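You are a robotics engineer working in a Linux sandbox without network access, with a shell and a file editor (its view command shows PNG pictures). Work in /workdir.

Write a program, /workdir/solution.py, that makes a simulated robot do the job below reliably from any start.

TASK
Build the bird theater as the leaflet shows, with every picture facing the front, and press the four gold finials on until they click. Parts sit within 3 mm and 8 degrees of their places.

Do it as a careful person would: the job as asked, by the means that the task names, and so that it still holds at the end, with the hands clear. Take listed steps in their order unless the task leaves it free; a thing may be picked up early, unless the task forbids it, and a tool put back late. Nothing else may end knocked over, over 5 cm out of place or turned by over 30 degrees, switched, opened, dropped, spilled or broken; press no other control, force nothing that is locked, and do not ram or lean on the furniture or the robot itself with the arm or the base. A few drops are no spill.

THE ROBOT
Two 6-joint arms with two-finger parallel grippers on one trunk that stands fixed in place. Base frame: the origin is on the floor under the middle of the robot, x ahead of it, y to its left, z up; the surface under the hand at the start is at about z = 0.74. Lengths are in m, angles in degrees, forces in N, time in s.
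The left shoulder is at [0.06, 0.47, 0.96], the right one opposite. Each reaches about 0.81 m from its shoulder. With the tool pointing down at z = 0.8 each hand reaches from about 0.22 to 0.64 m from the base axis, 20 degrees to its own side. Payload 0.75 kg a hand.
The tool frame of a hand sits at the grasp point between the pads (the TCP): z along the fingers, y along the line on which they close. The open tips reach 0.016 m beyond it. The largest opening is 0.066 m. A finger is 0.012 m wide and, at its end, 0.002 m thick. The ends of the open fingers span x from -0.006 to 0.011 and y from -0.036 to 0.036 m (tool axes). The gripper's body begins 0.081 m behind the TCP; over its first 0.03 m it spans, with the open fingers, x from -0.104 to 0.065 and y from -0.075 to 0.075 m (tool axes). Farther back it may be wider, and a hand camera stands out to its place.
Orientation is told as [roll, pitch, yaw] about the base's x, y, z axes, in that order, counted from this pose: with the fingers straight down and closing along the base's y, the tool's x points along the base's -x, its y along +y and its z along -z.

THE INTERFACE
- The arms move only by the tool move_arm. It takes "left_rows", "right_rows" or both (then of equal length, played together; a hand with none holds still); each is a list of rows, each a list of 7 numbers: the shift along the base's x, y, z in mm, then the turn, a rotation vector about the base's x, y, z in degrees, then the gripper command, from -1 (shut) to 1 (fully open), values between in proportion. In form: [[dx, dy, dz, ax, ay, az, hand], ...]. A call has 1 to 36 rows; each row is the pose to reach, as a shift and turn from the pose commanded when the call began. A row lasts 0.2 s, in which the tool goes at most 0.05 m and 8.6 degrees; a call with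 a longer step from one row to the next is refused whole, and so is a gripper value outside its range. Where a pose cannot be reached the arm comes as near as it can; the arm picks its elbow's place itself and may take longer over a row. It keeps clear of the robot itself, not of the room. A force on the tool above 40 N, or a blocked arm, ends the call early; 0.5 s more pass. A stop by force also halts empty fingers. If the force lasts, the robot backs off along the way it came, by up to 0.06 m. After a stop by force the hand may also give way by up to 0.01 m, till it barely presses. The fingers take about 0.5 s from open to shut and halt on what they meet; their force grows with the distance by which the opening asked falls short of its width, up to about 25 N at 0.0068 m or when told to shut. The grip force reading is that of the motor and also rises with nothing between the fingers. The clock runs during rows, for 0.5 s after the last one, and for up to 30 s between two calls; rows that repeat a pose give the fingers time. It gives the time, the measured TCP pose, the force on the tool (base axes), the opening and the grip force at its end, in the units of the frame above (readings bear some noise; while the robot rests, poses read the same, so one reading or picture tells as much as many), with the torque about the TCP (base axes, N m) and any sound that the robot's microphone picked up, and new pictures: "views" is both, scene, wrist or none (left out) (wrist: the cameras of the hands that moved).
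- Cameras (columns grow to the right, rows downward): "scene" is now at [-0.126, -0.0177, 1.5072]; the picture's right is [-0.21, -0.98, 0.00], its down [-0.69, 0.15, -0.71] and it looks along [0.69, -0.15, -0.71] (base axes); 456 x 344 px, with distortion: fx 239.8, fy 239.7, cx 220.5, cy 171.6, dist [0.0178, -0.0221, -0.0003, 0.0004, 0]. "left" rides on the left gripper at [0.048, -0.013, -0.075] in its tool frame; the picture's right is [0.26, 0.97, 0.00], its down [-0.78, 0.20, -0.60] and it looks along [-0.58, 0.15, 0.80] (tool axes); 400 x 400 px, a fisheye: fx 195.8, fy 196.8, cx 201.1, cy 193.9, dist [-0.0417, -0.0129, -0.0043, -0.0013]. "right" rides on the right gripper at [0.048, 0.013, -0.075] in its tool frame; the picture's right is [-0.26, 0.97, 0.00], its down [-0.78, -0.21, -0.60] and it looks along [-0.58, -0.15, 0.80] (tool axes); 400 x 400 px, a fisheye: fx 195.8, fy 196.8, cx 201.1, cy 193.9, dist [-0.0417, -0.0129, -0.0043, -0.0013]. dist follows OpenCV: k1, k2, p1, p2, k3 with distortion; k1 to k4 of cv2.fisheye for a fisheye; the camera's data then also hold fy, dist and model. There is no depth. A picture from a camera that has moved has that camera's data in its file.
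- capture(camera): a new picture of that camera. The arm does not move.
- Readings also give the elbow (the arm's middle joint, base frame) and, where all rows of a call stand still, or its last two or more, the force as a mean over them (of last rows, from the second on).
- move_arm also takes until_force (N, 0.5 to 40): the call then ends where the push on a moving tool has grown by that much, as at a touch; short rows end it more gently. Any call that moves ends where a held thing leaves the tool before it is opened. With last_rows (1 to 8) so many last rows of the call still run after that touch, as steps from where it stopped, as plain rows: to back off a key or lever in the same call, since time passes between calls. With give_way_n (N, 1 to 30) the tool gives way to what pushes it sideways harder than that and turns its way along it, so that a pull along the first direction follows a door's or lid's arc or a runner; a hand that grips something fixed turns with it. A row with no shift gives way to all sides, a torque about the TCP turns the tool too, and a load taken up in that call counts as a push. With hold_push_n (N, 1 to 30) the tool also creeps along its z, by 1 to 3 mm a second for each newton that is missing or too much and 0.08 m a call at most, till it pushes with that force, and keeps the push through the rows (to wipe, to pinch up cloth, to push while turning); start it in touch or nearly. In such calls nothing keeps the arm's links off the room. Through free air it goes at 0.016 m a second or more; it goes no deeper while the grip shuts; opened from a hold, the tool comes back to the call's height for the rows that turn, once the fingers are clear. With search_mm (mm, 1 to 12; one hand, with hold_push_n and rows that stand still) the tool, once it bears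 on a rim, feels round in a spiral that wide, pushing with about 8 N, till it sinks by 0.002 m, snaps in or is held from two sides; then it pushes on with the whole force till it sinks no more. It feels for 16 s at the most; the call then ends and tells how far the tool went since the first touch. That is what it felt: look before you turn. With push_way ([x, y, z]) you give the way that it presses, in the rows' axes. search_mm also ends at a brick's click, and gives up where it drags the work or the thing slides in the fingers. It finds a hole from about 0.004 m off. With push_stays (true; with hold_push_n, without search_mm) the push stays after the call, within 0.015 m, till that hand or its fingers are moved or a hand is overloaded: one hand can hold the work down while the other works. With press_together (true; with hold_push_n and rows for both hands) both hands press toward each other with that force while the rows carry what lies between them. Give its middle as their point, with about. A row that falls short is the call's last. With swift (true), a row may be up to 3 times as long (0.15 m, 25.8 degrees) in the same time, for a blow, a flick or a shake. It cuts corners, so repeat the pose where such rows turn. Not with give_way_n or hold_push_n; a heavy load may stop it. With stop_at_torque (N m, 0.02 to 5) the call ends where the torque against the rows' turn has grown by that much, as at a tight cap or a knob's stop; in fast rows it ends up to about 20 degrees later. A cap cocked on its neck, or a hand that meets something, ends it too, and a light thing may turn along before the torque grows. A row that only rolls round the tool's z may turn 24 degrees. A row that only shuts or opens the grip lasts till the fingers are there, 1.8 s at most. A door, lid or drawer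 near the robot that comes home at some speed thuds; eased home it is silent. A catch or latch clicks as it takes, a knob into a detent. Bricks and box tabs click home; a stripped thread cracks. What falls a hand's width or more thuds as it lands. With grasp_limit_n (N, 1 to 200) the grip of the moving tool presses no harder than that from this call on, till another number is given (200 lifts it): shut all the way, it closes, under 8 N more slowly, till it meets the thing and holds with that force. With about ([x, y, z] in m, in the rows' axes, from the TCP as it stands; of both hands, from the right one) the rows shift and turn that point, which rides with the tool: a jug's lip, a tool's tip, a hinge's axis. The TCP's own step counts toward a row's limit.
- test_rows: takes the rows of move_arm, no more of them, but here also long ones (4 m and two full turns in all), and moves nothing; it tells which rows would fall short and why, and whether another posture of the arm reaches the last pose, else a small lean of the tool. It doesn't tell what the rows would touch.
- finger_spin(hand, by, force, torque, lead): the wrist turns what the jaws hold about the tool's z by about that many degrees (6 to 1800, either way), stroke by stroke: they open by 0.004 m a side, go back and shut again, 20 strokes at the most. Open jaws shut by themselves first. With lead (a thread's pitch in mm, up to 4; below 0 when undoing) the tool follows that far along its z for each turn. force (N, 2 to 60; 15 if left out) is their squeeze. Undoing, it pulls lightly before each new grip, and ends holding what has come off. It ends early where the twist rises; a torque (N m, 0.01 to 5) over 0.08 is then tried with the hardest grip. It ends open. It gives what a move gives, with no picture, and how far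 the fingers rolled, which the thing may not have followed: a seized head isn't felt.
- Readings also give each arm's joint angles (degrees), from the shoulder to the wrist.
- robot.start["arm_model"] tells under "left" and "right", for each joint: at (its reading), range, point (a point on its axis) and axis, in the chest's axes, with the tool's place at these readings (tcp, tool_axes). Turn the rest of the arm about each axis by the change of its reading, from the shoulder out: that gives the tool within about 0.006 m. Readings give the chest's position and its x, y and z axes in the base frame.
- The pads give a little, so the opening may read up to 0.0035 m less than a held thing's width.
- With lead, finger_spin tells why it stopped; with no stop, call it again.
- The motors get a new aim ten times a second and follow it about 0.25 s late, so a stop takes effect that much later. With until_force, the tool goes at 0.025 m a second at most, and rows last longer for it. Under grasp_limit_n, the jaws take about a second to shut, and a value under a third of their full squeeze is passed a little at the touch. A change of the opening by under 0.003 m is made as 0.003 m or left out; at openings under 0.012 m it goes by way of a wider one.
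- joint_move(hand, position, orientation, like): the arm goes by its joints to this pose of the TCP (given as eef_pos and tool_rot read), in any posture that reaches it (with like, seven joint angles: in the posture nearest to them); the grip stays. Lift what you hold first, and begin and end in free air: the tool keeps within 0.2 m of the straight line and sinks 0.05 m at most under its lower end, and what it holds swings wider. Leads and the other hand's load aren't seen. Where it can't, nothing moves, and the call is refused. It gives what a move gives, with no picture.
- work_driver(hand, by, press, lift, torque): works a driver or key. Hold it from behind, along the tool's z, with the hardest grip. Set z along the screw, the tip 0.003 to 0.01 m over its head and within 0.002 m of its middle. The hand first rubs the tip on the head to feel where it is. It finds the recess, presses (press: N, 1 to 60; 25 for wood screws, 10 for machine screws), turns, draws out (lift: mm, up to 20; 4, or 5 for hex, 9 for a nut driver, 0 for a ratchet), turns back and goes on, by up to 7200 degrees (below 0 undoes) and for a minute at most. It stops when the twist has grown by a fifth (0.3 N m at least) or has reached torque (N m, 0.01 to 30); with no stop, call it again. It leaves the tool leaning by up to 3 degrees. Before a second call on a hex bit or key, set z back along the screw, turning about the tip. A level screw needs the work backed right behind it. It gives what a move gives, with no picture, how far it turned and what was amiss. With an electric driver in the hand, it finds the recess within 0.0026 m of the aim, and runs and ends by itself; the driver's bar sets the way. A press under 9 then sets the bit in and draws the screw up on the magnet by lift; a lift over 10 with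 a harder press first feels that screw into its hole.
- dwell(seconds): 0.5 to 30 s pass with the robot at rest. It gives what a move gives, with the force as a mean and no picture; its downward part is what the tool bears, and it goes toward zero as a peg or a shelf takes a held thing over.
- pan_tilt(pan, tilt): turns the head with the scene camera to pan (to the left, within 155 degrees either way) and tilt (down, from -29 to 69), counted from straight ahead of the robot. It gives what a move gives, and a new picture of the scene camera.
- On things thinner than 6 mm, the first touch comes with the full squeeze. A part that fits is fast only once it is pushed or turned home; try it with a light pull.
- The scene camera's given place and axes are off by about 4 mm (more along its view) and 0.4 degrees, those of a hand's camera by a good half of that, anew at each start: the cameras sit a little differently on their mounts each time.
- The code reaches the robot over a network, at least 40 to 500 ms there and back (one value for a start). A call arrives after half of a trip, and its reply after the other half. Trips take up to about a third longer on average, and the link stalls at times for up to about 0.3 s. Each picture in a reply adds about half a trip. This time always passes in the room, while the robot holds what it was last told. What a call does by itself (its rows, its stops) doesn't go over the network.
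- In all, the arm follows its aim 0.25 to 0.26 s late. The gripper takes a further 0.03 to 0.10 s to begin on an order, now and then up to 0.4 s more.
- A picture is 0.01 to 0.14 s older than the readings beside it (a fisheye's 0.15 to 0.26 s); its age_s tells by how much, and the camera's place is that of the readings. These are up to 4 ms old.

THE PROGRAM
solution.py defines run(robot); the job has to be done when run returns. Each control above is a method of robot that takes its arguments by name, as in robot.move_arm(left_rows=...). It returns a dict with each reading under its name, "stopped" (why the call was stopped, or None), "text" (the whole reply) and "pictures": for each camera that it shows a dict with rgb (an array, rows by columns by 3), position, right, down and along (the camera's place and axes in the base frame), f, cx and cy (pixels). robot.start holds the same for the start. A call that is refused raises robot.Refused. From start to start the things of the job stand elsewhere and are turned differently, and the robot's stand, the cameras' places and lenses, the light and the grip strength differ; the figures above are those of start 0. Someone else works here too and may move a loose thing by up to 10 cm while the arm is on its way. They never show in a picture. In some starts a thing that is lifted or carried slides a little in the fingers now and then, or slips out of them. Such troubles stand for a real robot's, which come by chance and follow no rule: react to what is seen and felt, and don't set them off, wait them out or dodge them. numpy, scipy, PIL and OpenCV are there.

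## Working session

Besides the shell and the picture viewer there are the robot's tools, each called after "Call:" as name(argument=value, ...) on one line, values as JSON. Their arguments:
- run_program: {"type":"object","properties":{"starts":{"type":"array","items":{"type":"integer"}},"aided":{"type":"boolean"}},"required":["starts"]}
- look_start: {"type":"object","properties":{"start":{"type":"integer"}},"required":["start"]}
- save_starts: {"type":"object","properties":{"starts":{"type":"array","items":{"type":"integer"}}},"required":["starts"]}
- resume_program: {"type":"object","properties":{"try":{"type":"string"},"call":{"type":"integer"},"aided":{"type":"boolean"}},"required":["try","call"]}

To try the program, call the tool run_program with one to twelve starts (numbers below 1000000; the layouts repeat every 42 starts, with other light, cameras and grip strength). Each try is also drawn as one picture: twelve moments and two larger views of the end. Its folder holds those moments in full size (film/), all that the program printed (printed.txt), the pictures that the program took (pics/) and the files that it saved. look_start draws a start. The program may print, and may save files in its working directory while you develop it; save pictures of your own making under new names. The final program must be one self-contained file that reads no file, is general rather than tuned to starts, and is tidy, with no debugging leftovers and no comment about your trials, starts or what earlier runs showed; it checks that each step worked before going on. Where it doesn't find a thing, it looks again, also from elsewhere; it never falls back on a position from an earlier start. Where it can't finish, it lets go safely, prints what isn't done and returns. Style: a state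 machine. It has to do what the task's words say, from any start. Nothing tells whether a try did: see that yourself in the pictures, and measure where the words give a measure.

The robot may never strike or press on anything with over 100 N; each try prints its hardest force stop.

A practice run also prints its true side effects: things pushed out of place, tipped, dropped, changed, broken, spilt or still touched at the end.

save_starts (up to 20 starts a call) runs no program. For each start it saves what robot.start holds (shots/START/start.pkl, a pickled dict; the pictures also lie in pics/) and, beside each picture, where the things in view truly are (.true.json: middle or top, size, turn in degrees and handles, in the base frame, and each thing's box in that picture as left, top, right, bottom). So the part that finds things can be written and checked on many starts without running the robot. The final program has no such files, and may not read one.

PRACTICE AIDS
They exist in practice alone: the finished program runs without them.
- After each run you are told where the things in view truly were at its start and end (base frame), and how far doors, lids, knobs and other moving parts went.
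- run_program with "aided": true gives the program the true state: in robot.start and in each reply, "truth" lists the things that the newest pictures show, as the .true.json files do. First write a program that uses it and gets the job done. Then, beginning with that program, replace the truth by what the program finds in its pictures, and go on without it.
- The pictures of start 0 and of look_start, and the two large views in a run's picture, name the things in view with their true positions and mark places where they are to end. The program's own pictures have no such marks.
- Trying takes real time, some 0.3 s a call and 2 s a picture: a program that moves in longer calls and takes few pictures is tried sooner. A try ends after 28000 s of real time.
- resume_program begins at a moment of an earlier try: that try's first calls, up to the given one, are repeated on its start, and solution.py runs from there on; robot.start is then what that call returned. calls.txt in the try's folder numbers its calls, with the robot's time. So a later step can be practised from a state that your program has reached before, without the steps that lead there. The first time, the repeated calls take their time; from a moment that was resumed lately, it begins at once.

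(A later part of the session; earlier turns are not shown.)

```bash
cd /workdir/dev; cat src/45_search.py src/50_arm.py
```

```text
# ---------------------------------------------------------------------------------------------
# Searching a picture for a thing whose place is not known
# ---------------------------------------------------------------------------------------------
def flat_poses(xs, ys, yaws, rest=np.eye(4)):
    """All poses on a grid, for a thing that rests in a given way."""
    poses = np.repeat([turn(Z, yaw) @ rest for yaw in yaws], len(xs) * len(ys), axis=0)
    poses[:, :2, 3] += np.tile(list(itertools.product(xs, ys)), (len(yaws), 1))
    return poses


def skin(solids, count):
    """About so many points on a thing's outside, with their normals, their colours and the area of each."""
    edges = [np.diff(solid.triangles, axis=1) for solid in solids]
    areas = [norm(np.cross(e[:, 0], e[:, 1]), axis=1) / 2 for e in edges]
    random, found, each = np.random.default_rng(0), [], np.concatenate(areas).sum() / count
    for solid, area in zip(solids, areas):
        triangles = solid.triangles[random.choice(len(area), round(area.sum() / each), p=area / area.sum())]
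        points = np.einsum('nk,nkc->nc', random.dirichlet(np.ones(3), len(triangles)), triangles)
        faces = (points @ solid.normals.T - solid.offsets).argmax(1)
        outside = np.min([other.distance(points + 0.01 * solid.normals[faces]) for other in solids], axis=0) > 0
        outside &= solid.keep(points) if solid.keep else True
        found.append(np.hstack([points, solid.normals[faces], solid.colours[faces]])[outside])
    return np.hsplit(np.vstack(found), 3) + [each]


def moved_points(poses, points):
    return points @ poses[:, :3, :3].transpose(0, 2, 1) + poses[:, None, :3, 3]


def find_board(lens, rgb, eye):
    """The board's pose at which its colours and the table's around it agree best with a picture, and how well."""
    points = np.array(list(itertools.product(range(-186, 190, 12), range(-410, 420, 20), [0.0])))
    on_floor, on_board = [(np.abs(points[:, :2]) < half).all(1) for half in ((68, 82), (150, 370))]
    points[:, 2] = np.where(on_floor, FLOOR_TOP, np.where(on_board, 0, -10))
    colours = np.where(on_floor[:, None], WALNUT, np.where(on_board[:, None], TAN, TABLE))
    weights = (1 + 3.0 * on_floor)[:, None]
    image, free = cv2.GaussianBlur(tones(rgb), (0, 0), 1.5), free_of_robot(rgb)
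    best = shift(500, 0, BOARD_TOP)
    for reach, pitch, yaws in ((240, 20, (-10, 0, 10)), (20, 5, (-6, -4, -2, 0, 2, 4, 6))):
        grid = np.arange(-reach, reach + 1, pitch)
        poses, scores = best @ flat_poses(grid, grid, yaws), []
        for some in np.array_split(poses, len(poses) // 200):
            pixels = lens.project(moved_points(inv(eye) @ some, points))
            w = weights * sample(free, pixels)[..., None] + 1e-6
            a, b = [c - (c * w).sum(1, keepdims=True) / w.sum(1, keepdims=True)
                    for c in (np.clip(sample(image, pixels) - tones(colours.mean(0)), -4, 4), tones(colours)[None])]
            scores.append((w * a * b).sum((1, 2)) / np.sqrt((w * a * a).sum((1, 2)) * (weights * b * b).sum((1, 2))))
        best, score = poses[np.concatenate(scores).argmax()], np.concatenate(scores).max()
    return best, score


def tones(rgb):
    """Colours, counted from the board's, on a scale on which one step is about what light and shade do."""
    tone = np.log((np.asarray(rgb) + 20) / (np.array(TAN) + 20)) @ OPPONENT.T
    chroma = norm(tone[..., 1:], axis=-1, keepdims=True) + 1e-6
    return np.concatenate([tone[..., :1] / 0.22, tone[..., 1:] * np.log1p(chroma / 0.16) / (0.3 * chroma)], -1).astype(np.float32)


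class Evidence:
    """What speaks, in one picture, for a thing being somewhere rather than what is known to be there."""

    def __init__(self, lens, rgb, eye, things, hands):
        drawn, self.nearness, owners = draw(lens, eye, things + hands)
        self.lens, self.eye, self.usable = lens, eye, free_of_robot(rgb) & (owners < len(things))
        self.seen = tones(cv2.GaussianBlur(balanced(rgb, drawn, self.usable & (owners >= 0)), (0, 0), 0.7))
        self.strange = cv2.erode(self.unlike(self.seen, tones(drawn)), np.ones((2, 2)))

    @staticmethod
    def unlike(seen, expected):
        return 1 - np.exp(-((seen - expected) ** 2).sum(-1) / 8)

    def rate(self, name, poses):
        """For each pose of a part, the evidence in pixels, and the pixels that would show it."""
        points, normals, colours, area = SKINS[name]
        gains, sizes = [], []
        for some in np.array_split(poses, len(poses) // 1000 + 1):
            seen = moved_points(inv(self.eye) @ some, points)
            facing = normals @ (inv(self.eye) @ some)[:, :3, :3].transpose(0, 2, 1)
            far, pixels = norm(seen, axis=2), self.lens.project(seen)
            size = np.maximum(-(facing * seen).sum(2), 0) / far ** 3 * area * self.lens.focal[0] ** 2
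            size *= sample(self.usable, pixels) * (sample(self.nearness, pixels, cv2.INTER_NEAREST) * (far - 8) < 1)
            size *= (np.abs(pixels / (self.lens.width, self.lens.height) - 0.5) < 0.5).all(2)
            expected = tones(colours * (0.72 + 0.28 * (some[:, 2, :3] @ normals.T))[..., None])
            gains.append((size * (sample(self.strange, pixels) - self.unlike(sample(self.seen, pixels), expected))).sum(1))
            sizes.append(size.sum(1))
        return np.concatenate(gains), np.concatenate(sizes)

    def best(self, name, poses, pitch=0.0, angle=0.0):
        """The likeliest of the poses, refined between them if they lie on a grid, and its evidence per pixel."""
        gains, sizes = self.rate(name, poses)
        for part in (0.4, 0.15) if pitch else ():
            steps = np.arange(-2, 3) * part
            nearby = flat_poses(steps * pitch, steps * pitch, steps * angle)
            poses = np.vstack([shift(*T[:3, 3]) @ nearby @ pose(T[:3, :3]) for T in poses[np.argsort(-gains)[:6]]])
            gains, sizes = self.rate(name, poses)
        return poses[gains.argmax()], gains.max() / (sizes[gains.argmax()] + 15)


SKINS = {name: skin(solids, 900 if name in WALLS else 350) for name, solids in SOLIDS.items() if name != 'board'}


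# ---------------------------------------------------------------------------------------------
# The arms
# ---------------------------------------------------------------------------------------------
class Trouble(Exception):
    """A step did not go as it should."""


WIDE_OPEN = 66


def hand_at(point, yaw, tilt=0.0):
    """The tool's pose with its fingertips at a point, leaning toward the yaw's side, camera behind."""
    return shift(*point) @ turn(Z, yaw) @ turn(Y, 180 - tilt) @ shift(*-FINGERTIP)


def camera_pose(picture):
    u, _, vt = np.linalg.svd(np.stack([picture['right'], picture['down'], picture['along']], 1))
    return pose(u @ vt, np.array(picture['position']) * 1000)


class Servo:
    """Knows how far past a joint's goal the aim has to lie to get it through friction and sag."""
    STRAY = np.array([0.1, 0.12, 0.14, 0.12, 0.14, 0.15]) * DEG
    SCATTER = np.array([0.06, 0.07, 0.08, 0.08, 0.08, 0.1]) * DEG

    def __init__(self, q):
        self.belief = Belief()
        self.aim = shift(z=8) @ forward(q)[0]
        self.aim_error = Unknown(self.belief, np.zeros(6), spread((2, 2, 4), 1))
        self.sag = Unknown(self.belief, np.array([0, -0.16, -0.12, -0.6, -0.3, 0]) * DEG,
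                           np.array([0.01, 0.04, 0.05, 0.3, 0.3, 0.01]) * DEG)
        self.friction = Unknown(self.belief, np.ones(6), np.array([0.4, 0.15, 0.2, 0.4, 0.4, 0.4]))
        self.stray = Unknown(self.belief, np.zeros(6), self.STRAY)

    @staticmethod
    def band(load):
        return np.array([0.16, 0.45 + 0.09 * abs(load[1]), 0.47, 0.17, 0.22, 0.17]) * DEG

    def lead(self, q, way):
        """Aim minus angle for joints that move (way +-1) or are to stay (way 0)."""
        load = forward(q)[2]
        return self.sag.value * load + self.stray.value + way * self.friction.value * self.band(load)

    def learn(self, aimed, way, q, travel):
        """Takes in where the joints came to rest after a free move."""
        self.stray.fade(np.exp(-travel / (25 * DEG) - 0.02), self.STRAY)
        T, twists, load = forward(q)
        by_aim = np.linalg.solve(tool_jacobian(T, twists) + 1e-3 * np.eye(6),
                                 np.block([[np.eye(3), np.zeros((3, 3))], [np.zeros((3, 3)), T[:3, :3]]]))
        slopes = np.hstack([-by_aim, np.diag(load), np.diag(way * self.band(load)), np.eye(6)])
        misses = aimed - q - self.lead(q, way)
        self.belief.measure(slopes, misses, self.SCATTER / np.maximum(np.abs(way) ** 4, 0.01))
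        error, self.aim_error.value = self.aim_error.value, np.zeros(6)
        self.aim = shift(*error[:3]) @ self.aim @ exp(np.r_[0, 0, 0, error[3:]])

    def lose_aim(self, q):
        """After a stop the robot aims at about where it stands."""
        self.aim = forward(q)[0]
        self.aim_error.reset(np.zeros(6), spread(6, 1.2))


class Arm:
    """One arm: its readings, its estimated errors, its camera and the rows that take it somewhere."""
    PLAY = np.array([0.035, 0.035, 0.04, 0.06, 0.06, 0.06]) * DEG

    def __init__(self, belief, side, start):
        self.belief, self.side, self.sign = belief, side, 1 if side == 'left' else -1
        self.base = Body(belief, 'shoulder', None, SHOULDER[side], spread(3, 0.3))
        self.offsets = Unknown(belief, np.zeros(6), np.array([1, 1, 1, 2.5, 2.5, 3]) * DEG)
        self.flex = Unknown(belief, np.zeros(6), np.array([0.001, 0.03, 0.05, 0.6, 0.6, 0.001]) * DEG)
        self.play = Unknown(belief, np.zeros(6), self.PLAY)
        self.q = None
        self.read(start)
        picture = start['pictures'][side]
        mount = inv(SHOULDER[side] @ forward(self.q)[0]) @ camera_pose(picture)
        self.camera, self.lens = Body(belief, 'camera', self, mount, spread(2.3, 0.2)), Lens(picture)
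        self.servo, self.grip, self.held = Servo(self.q), WIDE_OPEN, None

    def read(self, reply):
        """Takes the joint angles from a reply, refined by the tool pose in it."""
        q = np.delete(reply[self.side + '_joint angles'], 2) * JOINT_SIGNS[self.side] * DEG
        told = pose(Rotation.from_euler('xyz', reply[self.side + '_tool_rot'], degrees=True).as_matrix(),
                    np.array(reply[self.side + '_eef_pos']) * 1000) @ turn(Y, 180)
        T, twists, _ = forward(q)
        weights = 1 / spread(0.1, 0.05)
        rows = np.vstack([tool_jacobian(T, twists) * weights[:, None], np.eye(6) / (0.04 * DEG)])
        misses = np.r_[difference(SHOULDER[self.side] @ T, told) * weights, np.zeros(6)]
        q = q + np.linalg.lstsq(rows, misses, rcond=None)[0]
        self.travel = 0 if self.q is None else np.abs(q - self.q).max()
        self.play.fade(np.exp(-self.travel / (4 * DEG) - 0.03), self.PLAY)
        self.q, self.opening = q, reply[self.side + '_opening'] * 1000

    def error(self, q):
        """True minus read joint angles."""
        return self.offsets.value + self.play.value + self.flex.value * forward(q)[2]

    def pose_at(self, q):
        return self.base.pose @ forward(q + self.error(q))[0]

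    @property
    def pose(self):
        return self.pose_at(self.q)

    def locate(self):
        base, slopes = self.base.locate()
        T, twists, load = forward(self.q + self.error(self.q))
        slopes[:, self.offsets.span] = slopes[:, self.play.span] = twists = adjoint(base) @ twists
        slopes[:, self.flex.span] = twists * load
        return base @ T, slopes

    def joints_for(self, T, near=None):
        """The readings at which the tool truly has this pose, or None."""
        near = np.array([0, 0, 1.5, 0, 1.5, 0]) if near is None else near
        q = inverse(inv(self.base.pose) @ T, near)
        if q is None:
            return None
        q = q - self.error(q)
        return q if (q > JOINT_RANGE[0]).all() and (q < JOINT_RANGE[1]).all() else None

    def line(self, goal, pace, start=None):
        """Joint angles, row by row, along the straight line to a pose. pace: mm a row."""
        q = self.q if start is None else start
        begin = self.pose_at(q)
        change = difference(begin, goal)
        path = []
        for part in eased(max(norm(change[:3]) / pace, norm(change[3:]) / DEG / min(5.5, pace / 3))):
            q = self.joints_for(displaced(begin, part * change), q)
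            if q is None:
                raise Trouble('the %s arm cannot reach there' % self.side)
            path.append(q)
        return path

    def swing(self, goal, pace, start=None):
        """Joint angles, row by row, for turning all joints evenly to a pose."""
        start, end = self.q if start is None else start, self.joints_for(goal)
        if end is None:
            raise Trouble('the %s arm cannot reach there' % self.side)
        poses = [forward(start + part * (end - start))[0] for part in np.linspace(0, 1, 9)]
        steps = np.array([difference(a, b) for a, b in zip(poses, poses[1:])])
        rows = 8 * max(norm(steps[:, :3], axis=1).max() / pace, norm(steps[:, 3:], axis=1).max() / (6.5 * DEG))
        return [start + part * (end - start) for part in eased(rows)]

    def trim(self, goal, point, weights):
        """Joint angles that bring a point of the tool nearer to its goal. Since a joint never stops
        just where it should, only those are moved that gain more than they scatter."""
        T, twists, _ = forward(self.q + self.error(self.q))
        twists, T = adjoint(self.base.pose) @ twists, self.base.pose @ T
        miss = difference(T @ shift(*point), goal @ shift(*point)) * weights
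        slopes = tool_jacobian(T @ shift(*point), twists) * weights[:, None]
        options = []
        for chosen in itertools.product((0, 1), repeat=6):
            some = slopes * chosen
            step = np.linalg.solve(some.T @ some + np.eye(6), some.T @ miss)
            options.append((norm(some @ step - miss) ** 2 + ((some * Servo.SCATTER) ** 2).sum(), step))
        return self.q + min(options, key=lambda option: option[0])[1]

    def rows(self, path, hold):
        """Aims for a path: first the slack is taken up, and last, unless they are to hold against a
        load, the joints are relieved so that they do not creep on. Also gives the way of each joint."""
        steps = np.diff([self.q] + path, axis=0)
        ways, way = [], np.zeros(6)
        for step in steps:
            way = np.clip(way + step / (0.02 * DEG), -1, 1)
            ways.append(way)
        goals = [(self.q, ways[0])] + list(zip(path, ways)) + [(path[-1], way)] * 2 + [(path[-1], way * hold)]
        return [q + self.servo.lead(q, w) for q, w in goals], way

    def finger_poses(self, T, opening):
        return [(s, T @ shift(y=s * max(opening, 0) / 2)) for s in (1, -1)]

    def things(self):
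        """The hand, for drawing."""
        T = self.pose
        return [(PALM, T)] + [(FINGER[s], at) for s, at in self.finger_poses(T, self.opening)]

    def points(self, T, opening):
        """Points all over the hand."""
        return np.vstack([apply(T, PALM_POINTS)] + [apply(at, FINGER_POINTS * [1, s, 1])
                                                    for s, at in self.finger_poses(T, opening)])

    def find_fingers(self, rgb):
        """Learns from the fingers' outline how the camera sits on the hand."""
        points, tangents = [], []
        for s, at in self.finger_poses(np.eye(4), self.opening):
            corners = apply(at, FINGER_OUTLINE * [1, s, 1])
            for a, b, parts in zip(corners, corners[1:], (10, 4, 12)):
                points += [a + part * (b - a) for part in (np.arange(parts) + 1) / (parts + 1)]
                tangents += [s * (b - a)] * parts
        grey, mount = cv2.GaussianBlur(rgb.mean(2), (0, 0), 0.7), self.camera.local.value
        for reach in (16, 10, 6, 3):
            seen = apply(inv(mount), points)
            pixels = self.lens.project(seen)
            normals = (self.lens.project(seen + 1e-3 * np.array(tangents) @ mount[:3, :3]) - pixels)[:, ::-1] * [-1, 1]
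            normals /= norm(normals, axis=1, keepdims=True)
            steps = np.arange(-reach - 3, reach + 3.1, 0.5)
            shades = sample(grey, along(pixels, normals, steps))
            rise = shades[:, 2:] - shades[:, :-2]
            score = rise[:, 4:-4] * (shades[:, :-10] < 85)
            each, k = np.arange(len(points)), score.argmax(1) + 4
            shifts = steps[k + 1] + 0.5 * summit(rise[each, k - 1], rise[each, k], rise[each, k + 1])
            slopes, step = -self.lens.slope(seen, normals), np.zeros(6)
            prior = np.diag(spread(2.3, 0.2) ** -2.0)
            for width in (reach, reach / 3, 0.7, 0.5):
                weights = (score.max(1) > 14) / (1 + ((shifts - slopes @ step) / width) ** 2) ** 2
                step = np.linalg.solve(slopes.T * weights @ slopes / 0.25 + prior,
                                       slopes.T * weights @ shifts / 0.25 - prior @ log(inv(self.camera.local.value) @ mount))
            shifts, last = shifts + slopes @ log(inv(self.camera.local.value) @ mount), shifts
            mount = mount @ exp(step)
        if weights.sum() < 0.4 * len(points):
            return False
        by_state = np.zeros((len(points), len(self.belief.cov)))
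        by_state[:, self.camera.local.span] = slopes
        self.belief.measure(by_state, shifts, 0.6 / np.sqrt(weights + 1e-6))
        return True


def eased(rows):
    """Fractions of a way, one for each row, with a gentle start and end."""
    count = max(1, int(np.ceil(rows)))
    speeds = np.r_[0.5, np.ones(count - 1), 0.5] if count > 1 else np.ones(1)
    return np.cumsum(speeds) / speeds.sum()


class Rig:
    """The robot and what it has seen: moves the arms, takes pictures and keeps the belief up to date."""

    def __init__(self, robot):
        self.robot, self.belief = robot, Belief()
        self.left, self.right = self.arms = [Arm(self.belief, side, robot.start) for side in ('left', 'right')]
        self.head = Body(self.belief, 'head', None, np.eye(4), spread(5, 0.5))
        self.head_lens = Lens(robot.start['pictures']['scene'])
        self.bodies, self.heard = {}, ''

    def add(self, name, carrier, local, sigma):
        self.bodies[name] = Body(self.belief, name, carrier, local, sigma)
        return self.bodies[name]

    def send(self, aims, **options):
        """Plays joint aims, given for each arm that is to move."""
        count, rows = max(map(len, aims.values())), {}
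        for arm, path in aims.items():
            poses = [forward(q)[0] for q in path + path[-1:] * (count - len(path))]
            rows[arm.side + '_rows'] = [(difference(arm.servo.aim, T) / spread(1, 1)).tolist() + [arm.grip / 33 - 1]
                                        for T in poses]
            arm.servo.aim = poses[-1]
        reply = self.robot.move_arm(**rows, **options)
        self.heard += reply['text']
        for arm in self.arms:
            arm.read(reply)
        if reply['stopped']:
            for arm in aims:
                arm.servo.lose_aim(arm.q)
            raise Trouble('the move was stopped: %s' % reply['stopped'])

    def move(self, paths, free=True, hold=False):
        """Follows a joint path with each arm. free: nothing but the arm's own friction is in the way."""
        for first in range(0, max(map(len, paths.values())), 32):
            plans = {arm: arm.rows(path[first:first + 32], hold) for arm, path in paths.items() if path[first:]}
            self.send({arm: aims for arm, (aims, _) in plans.items()})
            for arm, (aims, way) in plans.items():
                if free:
                    arm.servo.learn(aims[-2], way, arm.q, arm.travel)

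    def set_grip(self, openings):
        """Opens or shuts the fingers while the arms stand still."""
        for arm, opening in openings.items():
            arm.grip = opening
        self.send({arm: [arm.q + arm.servo.lead(arm.q, 0)] * 4 for arm in openings})

    def settle(self, arm, goal, point=FINGERTIP, within=0.5, weights=1 / spread((1, 1, 1.5), 0.8), tries=6):
        """Corrects the arm in free air until a point of the tool is at its goal. Gives the last miss."""
        for _ in range(tries):
            miss = norm(difference(arm.pose @ shift(*point), goal @ shift(*point)) * weights)
            q = arm.trim(goal, point, weights)
            if miss < within or np.abs(q - arm.q).max() < 1e-9:
                break
            self.move({arm: [q]})
        return norm(difference(arm.pose @ shift(*point), goal @ shift(*point)) * weights)

    def picture(self, arm):
        return self.robot.capture(camera=arm.side)['pictures'][arm.side]['rgb'].astype(np.float32)

    def observe(self, lens, rgb, camera):
        hands = [thing for arm in self.arms for thing in arm.things()]
        return self.belief.observe(lens, rgb, camera, list(self.bodies.values()), hands)

    def look(self, arm):
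        return self.observe(arm.lens, self.picture(arm), arm.camera)
```

```bash
cd /workdir/dev; cat src/60_skills.py harness.py usual.py e8.py mk viz.py
```

```text
# ---------------------------------------------------------------------------------------------
# Skills
# ---------------------------------------------------------------------------------------------
CRUISE_HEIGHT = BOARD_TOP + POST_TOP + 25
FINE = 1 / spread((1, 1, 3), 1.5)


def sigma_of(unknown):
    return np.sqrt(np.diag(unknown.belief.cov)[unknown.span])


class Worker(Rig):
    """Ways of moving about the board and of taking, aligning and releasing parts."""

    @property
    def board(self):
        return self.bodies['board']

    @property
    def floor(self):
        return self.bodies['floor']

    def other(self, arm):
        return self.left if arm is self.right else self.right

    def reach_of(self, arm, T, opening=None):
        """Points all over a hand and what it holds."""
        points = arm.points(T, max(arm.opening, arm.grip) if opening is None else opening)
        if arm.held:
            points = np.vstack([points, apply(T @ arm.held.local.value, SKINS[arm.held.name][0])])
        return points

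    def clearance(self, points, things):
        nearest = points[:, 2].min() - (BOARD_TOP - 10)
        for solids, T in things:
            local = apply(inv(T), points)
            for solid in solids:
                close = local[norm(local - solid.middle, axis=1) < solid.radius + nearest]
                nearest = min(nearest, solid.distance(close).min(initial=nearest))
        return nearest

    def obstacles(self, *spared):
        return [(SOLIDS[name], body.pose) for name, body in self.bodies.items()
                if body not in spared and not isinstance(body.carrier, Arm)]

    def aloft(self, arm, T):
        return shift(z=max(0, CRUISE_HEIGHT - self.reach_of(arm, T)[:, 2].min())) @ T

    def travel(self, goals, pace=35):
        """Takes each arm up, across above everything on the board, and down to its goal."""
        paths = {}
        for arm, goal in goals.items():
            path = arm.line(self.aloft(arm, arm.pose), 20)
            path += arm.swing(self.aloft(arm, goal), pace, path[-1])
            paths[arm] = path + arm.line(goal, 20, path[-1])
        self.move(paths)

    def go(self, arm, goal, pace=12, **options):
        self.move({arm: arm.line(goal, pace)}, **options)

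    def slide_board(self, goal):
        """Takes the board by the cutouts' rack and by a card stand and slides it over the table."""
        grasps = {self.right: hand_at((*RACK, 5), 90), self.left: hand_at((*STANDS[3], 9), -90)}
        for arm in self.arms:
            arm.grip = 42
        self.travel({arm: self.board.pose @ shift(z=95) @ grasp for arm, grasp in grasps.items()})
        for height in (25, 0):
            for arm in self.arms:
                self.look(arm)
            self.move({arm: arm.line(self.board.pose @ shift(z=height) @ grasp, 15) for arm, grasp in grasps.items()})
        self.set_grip(dict.fromkeys(self.arms, 0))
        if not (20 < self.right.opening < 30 and 12 < self.left.opening < 22):
            raise Trouble('the board is not in both hands')
        held = {arm: inv(self.board.pose) @ arm.pose for arm in self.arms}
        lag = np.zeros(6)
        for _ in range(3):
            aim = displaced(goal, lag)
            steps = eased(norm(difference(self.board.pose, aim)[:3]) / 6)
            way = [displaced(self.board.pose, part * difference(self.board.pose, aim)) for part in steps]
            paths = {arm: [arm.joints_for(T @ held[arm], arm.q) for T in way] for arm in self.arms}
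            if any(q is None for path in paths.values() for q in path):
                raise Trouble('the board cannot be taken that far')
            self.move(paths, free=False)
            now, then = [np.array([T[:2, 3] for T in poses]) for poses in ([arm.pose for arm in held], held.values())]
            turned = turn(Z, (np.arctan2(*(now[0] - now[1])[::-1]) - np.arctan2(*(then[0] - then[1])[::-1])) / DEG)
            self.board.place(None, shift(*(now.mean(0) - turned[:2, :2] @ then.mean(0)), BOARD_TOP) @ turned,
                             spread((4, 4, 0.3), (0.05, 0.05, 0.8)))
            lag = np.clip(difference(self.board.pose, aim), -15, 15)
            note('slid', difference(self.board.pose, goal) / spread(1, 1), [self.robot.last[a.side + '_ft_force'] for a in self.arms])
            if norm(difference(self.board.pose, goal)[:2]) < 12:
                break
        self.set_grip(dict.fromkeys(self.arms, 42))
        self.move({arm: arm.line(shift(z=95) @ arm.pose, 15) for arm in self.arms})
        for arm in self.arms:
            self.look(arm)



# ---- development harness (not part of the final program) ----
import pickle, sys, time, os, io, traceback
np.set_printoptions(precision=2, suppress=True, linewidth=200)
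class _P(pickle.Pickler):
    def persistent_id(self, o):
        if isinstance(o, Lens): return ('lens', o.focal, o.middle, o.dist, o.fisheye, o.height, o.width)
        if isinstance(o, _Robot): return ('robot',)
    def reducer_override(self, o):
        return NotImplemented
_LENS = {}
class _U(pickle.Unpickler):
    robot = None
    def find_class(self, m, n):
        return globals()[n] if n in globals() and not m.startswith(('numpy', 'scipy', 'builtins')) else super().find_class(m, n)
    def persistent_load(self, p):
        if p[0] == 'robot': return self.robot
        k = (tuple(p[1]), tuple(p[2]))
        if k not in _LENS:
            _LENS[k] = Lens(dict(f=p[1][0], fy=p[1][1], cx=p[2][0], cy=p[2][1], dist=p[3], model='fisheye' if p[4] else 'radial', rgb=np.zeros((p[5], p[6], 3))))
        return _LENS[k]
def _dump(o, path):
    import types
    m = sys.modules.setdefault(Lens.__module__, types.ModuleType(Lens.__module__))
    for k, v in list(globals().items()):
        if isinstance(v, type) and v.__module__ == Lens.__module__: setattr(m, k, v)
    with open(path, 'wb') as f: _P(f).dump(o)
def _load(path, robot=None):
    with open(path, 'rb') as f:
        u = _U(f); u.robot = robot; return u.load()
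class _Robot:
    def __init__(s, r): s.r = r; s.start = r.start; s.Refused = r.Refused; s.n = 0; s.t = 0; s.last = r.start; s.truth = r.start.get('truth'); s.log = []
    def __getattr__(s, k):
        def call(**kw):
            r = getattr(s.r, k)(**kw); s.n += 1; s.t = r.get('t', s.t)
            if 't' in r: s.last = r
            if r.get('truth'): s.truth = r['truth']
            s.log.append((s.n, k, kw, {a: b for a, b in r.items() if a != 'pictures'}))
            extra = [l for l in r.get('text', '').split('\n') if l and not l.startswith(('t:', 'left', 'right', 'chest', 'head pan')) and 'picture' not in l and k != 'capture']
            if extra or r.get('stopped'): note('  REPLY', r.get('stopped'), extra)
            return r
        return call
_R = None; _OUT = None; _K = [0]
def note(*a):
    print('[%d %.0fs]' % ((_R.n, _R.t) if _R else (0, 0)), *a, file=_OUT, flush=True)
_observe = Rig.observe
def _logged(self, lens, rgb, camera, *a, **k):
    if _R is None: return _observe(self, lens, rgb, camera, *a, **k)
    _K[0] += 1; side = camera.carrier.side if camera.carrier else 'head'
    _dump((self, lens, rgb.astype(np.uint8), camera, _R.truth), 'obs/%04d.pkl' % _R.n)
    T0 = inv(camera.pose) @ self.bodies['board'].pose; t = time.process_time()
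    rep = _observe(self, lens, rgb, camera, *a, **k)
    d = log(inv(camera.pose) @ self.bodies['board'].pose @ inv(T0))
    note('  look', side, 'jump %.1fmm %.2fdeg %.1fs' % (norm(d[:3]), norm(d[3:]) / DEG, time.process_time() - t), ' '.join('%s:%d/%.2f' % (n.replace(' card', '').replace('inial ', '').replace(' wall', 'W'), c, f) for n, (c, f) in rep.items() if c > 8))
    return rep
Rig.observe = _logged
def truth(name):
    return [(np.array(t['centre']) * 1000, t['yaw'], t['tilt']) for t in (_R.truth or []) if name in t['name']]
def run(robot):
    global _R, _OUT
    _OUT = open('out.txt', 'w'); os.makedirs('obs', exist_ok=True); os.makedirs('snap', exist_ok=True)
    _R = _Robot(robot)
    try: main(_R)
    except Exception:
        note(traceback.format_exc()); print(traceback.format_exc()[-400:])
    finally:
        pickle.dump(_R.log, open('log.pkl', 'wb'))
_move = Rig.move
def _checked(self, paths, **k):
    if _R is not None and 'board' in self.bodies:
        out = []
        for arm, path in paths.items():
            if len(path) < 3: continue
            o = self.other(arm); best = (99, 0); hh = (99, 0)
            for i in list(range(0, len(path), 2)) + [len(path) - 1]:
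                P = self.reach_of(arm, arm.pose_at(path[i]))
                best = min(best, (self.clearance(P, self.obstacles()), i))
                T = o.pose_at(paths[o][min(i, len(paths[o]) - 1)]) if o in paths else o.pose
                hh = min(hh, (self.clearance(P + [0, 0, 1000], [(PALM + [CAMERA_HOUSING], shift(z=1000) @ T)] + [(FINGER[s], shift(z=1000) @ at) for s, at in o.finger_poses(T, o.opening)]), i))
            if (best[0] < 6 and len(path) > 12) or hh[0] < 25: note('  CLEAR', arm.side, 'things %.0f@%d hands %.0f@%d of %d' % (best + hh + (len(path),)))
    return _move(self, paths, **k)
Rig.move = _checked
def snap(o, name):
    _dump(o, 'snap/%s_%d.pkl' % (name, _R.n)); note('SNAP', name)
def six(T): return log(T) / spread(1, 1)
def usual(rig,b):
    t=spread((.5,.5,.2),(.3,1,.5))
    for n,(x,y) in zip(GROOVES,STANDS): rig.add(n,b,shift(x,y,STAND_SEAT),t)
    for n,(x,y) in zip(SLOTS,RACK_SLOTS): rig.add(n,b,shift(x,y,STAND_SEAT),t)
    t=spread((1,1,.1),(.1,.1,1))
    rig.add('right wall',b,shift(-70,-335),t); rig.add('left wall',b,shift(122,300)@turn(Z,90),t); rig.add('roof',b,shift(65,-200),t)
def survey(w):
    robot=w.robot
    w.move({a:a.swing(hand_at((340,a.sign*430,1000),0),35) for a in w.arms})
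    p=robot.pan_tilt(pan=0,tilt=52)['pictures']['scene']; rgb=p['rgb'].astype(np.float32)
    w.head.place(None,camera_pose(p),spread(5,.5))
    B,sc=find_board(w.head_lens,rgb,w.head.pose)
    b=w.add('board',None,B,spread((6,6,.3),(.05,.05,1.5))); w.add('floor',b,np.eye(4),spread((.4,.4,.1),(.05,.05,.3)))
    w.observe(w.head_lens,rgb,w.head); usual(w,b)
    E=Evidence(w.head_lens,rgb,w.head.pose,w.obstacles(w.bodies['roof']),[t for a in w.arms for t in a.things()])
    T,sc=E.best('roof',b.pose@flat_poses(range(-120,130,20),range(-360,370,20),range(0,180,20)),20,20)
    w.bodies['roof'].place(b,inv(b.pose)@T,spread((4,4,.1),(.1,.1,4))); w.observe(w.head_lens,rgb,w.head)
    x,y=b.pose[:2,3]; x=min(x-120,400)
    for i,(dx,dy,z,yaw,tilt,op) in enumerate([(-30,260,200,0,0,66),(20,240,170,90,0,38),(20,210,150,65,30,66),(-30,300,150,15,25,66)]):
        for a in w.arms: a.grip=op
        w.travel({a:hand_at((x+dx,y/2+a.sign*dy,750+z),-a.sign*yaw,tilt) for a in w.arms})
        for a in w.arms:
            rgb=w.picture(a)
            if i<2: note('fingers',a.find_fingers(rgb),a.camera.local.value[:3,3])
            w.observe(a.lens,rgb,a.camera)
    for a in w.arms: note(a.side,a.offsets.value/DEG,sigma_of(a.offsets)/DEG,six(inv(SHOULDER[a.side])@a.base.pose),a.camera.local.value[:3,3])
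    note('board',six(b.pose),truth('floor'))
    w.home=b.pose
def main(robot):
    w=Worker(robot); survey(w); snap(w,'surveyed')
    w.slide_board(shift(max(400,w.home[0,3]-130),-110,750)); note('board',six(w.board.pose),truth('floor')); snap(w,'slid')
    arm,obs=w.right,w.left
    obs.grip=66; arm.grip=20
    part=w.bodies['flower']; grasp=hand_at((0,0,40),90)
    w.travel({obs:w.board.pose@hand_at((-150,50,80),-15,50),arm:part.pose@shift(z=40)@grasp})
    w.look(obs); w.look(arm)
    w.go(arm,part.pose@shift(z=17)@grasp); w.look(arm)
    w.go(arm,part.pose@grasp,6); note('settle',w.settle(arm,part.pose@grasp,within=.8))
    w.set_grip({arm:0}); note('opening',arm.opening)
    note('in hand',six(inv(grasp)@inv(inv(arm.pose)@part.pose)))
    part.place(arm,inv(arm.pose)@part.pose,spread(1,1.5)); arm.held=part
    w.look(arm)
    w.go(arm,shift(z=25)@arm.pose,5,free=False); w.look(arm); w.look(obs)
    goal=w.floor.pose@shift(*SLOTS['flower'],FLOOR_TOP)
    for hgt in (50,8):
        w.travel({arm:goal@shift(z=hgt)@inv(part.local.value)}) if hgt>20 else w.go(arm,goal@shift(z=hgt)@inv(part.local.value))
        w.look(arm); w.look(obs); note('in hand',six(part.local.value@grasp),sigma_of(part.local)/spread(1,1))
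    snap(w,'hover')
#!/bin/bash
# mk [experiment files]: builds /workdir/solution.py with the harness, and dev/lib.py for offline use
cd /workdir/dev; cat src/*.py harness.py > lib.py; cat lib.py "$@" > ../solution.py; python3 -m py_compile ../solution.py
import numpy as np, cv2, pickle
def proj_cam(p,Xc):
    x,y,z=Xc[...,0],Xc[...,1],Xc[...,2]
    k=p['dist']
    if p['model']=='fisheye':
        r=np.hypot(x,y); th=np.arctan2(r,z); t2=th*th
        d=th*(1+t2*(k[0]+t2*(k[1]+t2*(k[2]+t2*k[3]))))/np.maximum(r,1e-12)
        return np.stack([p['cx']+p['f']*x*d,p['cy']+p['fy']*y*d],-1)
    a,b=x/z,y/z; r2=a*a+b*b; g=1+r2*(k[0]+r2*(k[1]+r2*k[4]))
    return np.stack([p['cx']+p['f']*(a*g+2*k[2]*a*b+k[3]*(r2+2*a*a)),p['cy']+p['fy']*(b*g+k[2]*(r2+2*b*b)+2*k[3]*a*b)],-1)
def camR(p): 
    R=np.stack([p['right'],p['down'],p['along']],1); u,_,vt=np.linalg.svd(R); return u@vt
def proj(p,X): return proj_cam(p,(X-p['position'])@camR(p))
def virt(p,look,up,f,w,h):
    z=np.array(look,float);z/=np.linalg.norm(z); x=np.cross(z,up);x/=np.linalg.norm(x); y=np.cross(z,x)
    u,v=np.meshgrid(np.arange(w)-w/2,np.arange(h)-h/2)
    D=u[...,None]*x+v[...,None]*y+f*z
    m=proj_cam(p,D@camR(p)).astype(np.float32)
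    return cv2.remap(p['rgb'][...,::-1],m[...,0],m[...,1],cv2.INTER_LANCZOS4)
def pics(path):
    return [(t,c,p,r) for t,r,cm in pickle.load(open(path,'rb')) for c,p in r.get('pictures',{}).items()]
def grid(ims,n):
    h=max(i.shape[0] for i in ims);w=max(i.shape[1] for i in ims)
    ims=[cv2.copyMakeBorder(i,0,h-i.shape[0],0,w-i.shape[1],cv2.BORDER_CONSTANT) for i in ims]
    while len(ims)%n: ims.append(np.zeros_like(ims[0]))
    return np.vstack([np.hstack(ims[i:i+n]) for i in range(0,len(ims),n)])
def plot(series,w=900,h=160,title='',x=None,dots=False):
    im=np.full((h,w,3),255,np.uint8); S=[np.asarray(s,float) for s in series]
    lo=min(np.nanmin(s) for s in S);hi=max(np.nanmax(s) for s in S)+1e-9
    for s,c in zip(S,[(200,0,0),(0,0,220),(0,150,0),(0,0,0),(200,0,200),(0,160,200)]):
        xs=np.arange(len(s)) if x is None else np.asarray(x,float)
        pts=np.stack([60+(xs-xs.min())/(np.ptp(xs)+1e-9)*(w-70),h-8-(s-lo)/(hi-lo)*(h-16)],1)
        pts=pts[np.isfinite(pts).all(1)]
        if dots:
            for p in pts: cv2.circle(im,(int(p[0]),int(p[1])),2,c,-1)
        else: cv2.polylines(im,[(pts*16).astype(np.int32)],False,c,1,cv2.LINE_AA,4)
    cv2.putText(im,'%.2f'%hi,(2,14),0,.45,(0,0,0));cv2.putText(im,'%.2f'%lo,(2,h-4),0,.45,(0,0,0));cv2.putText(im,title,(2,h//2),0,.45,(0,0,0))
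    cv2.line(im,(0,h-1),(w,h-1),(128,128,128)); return im
```

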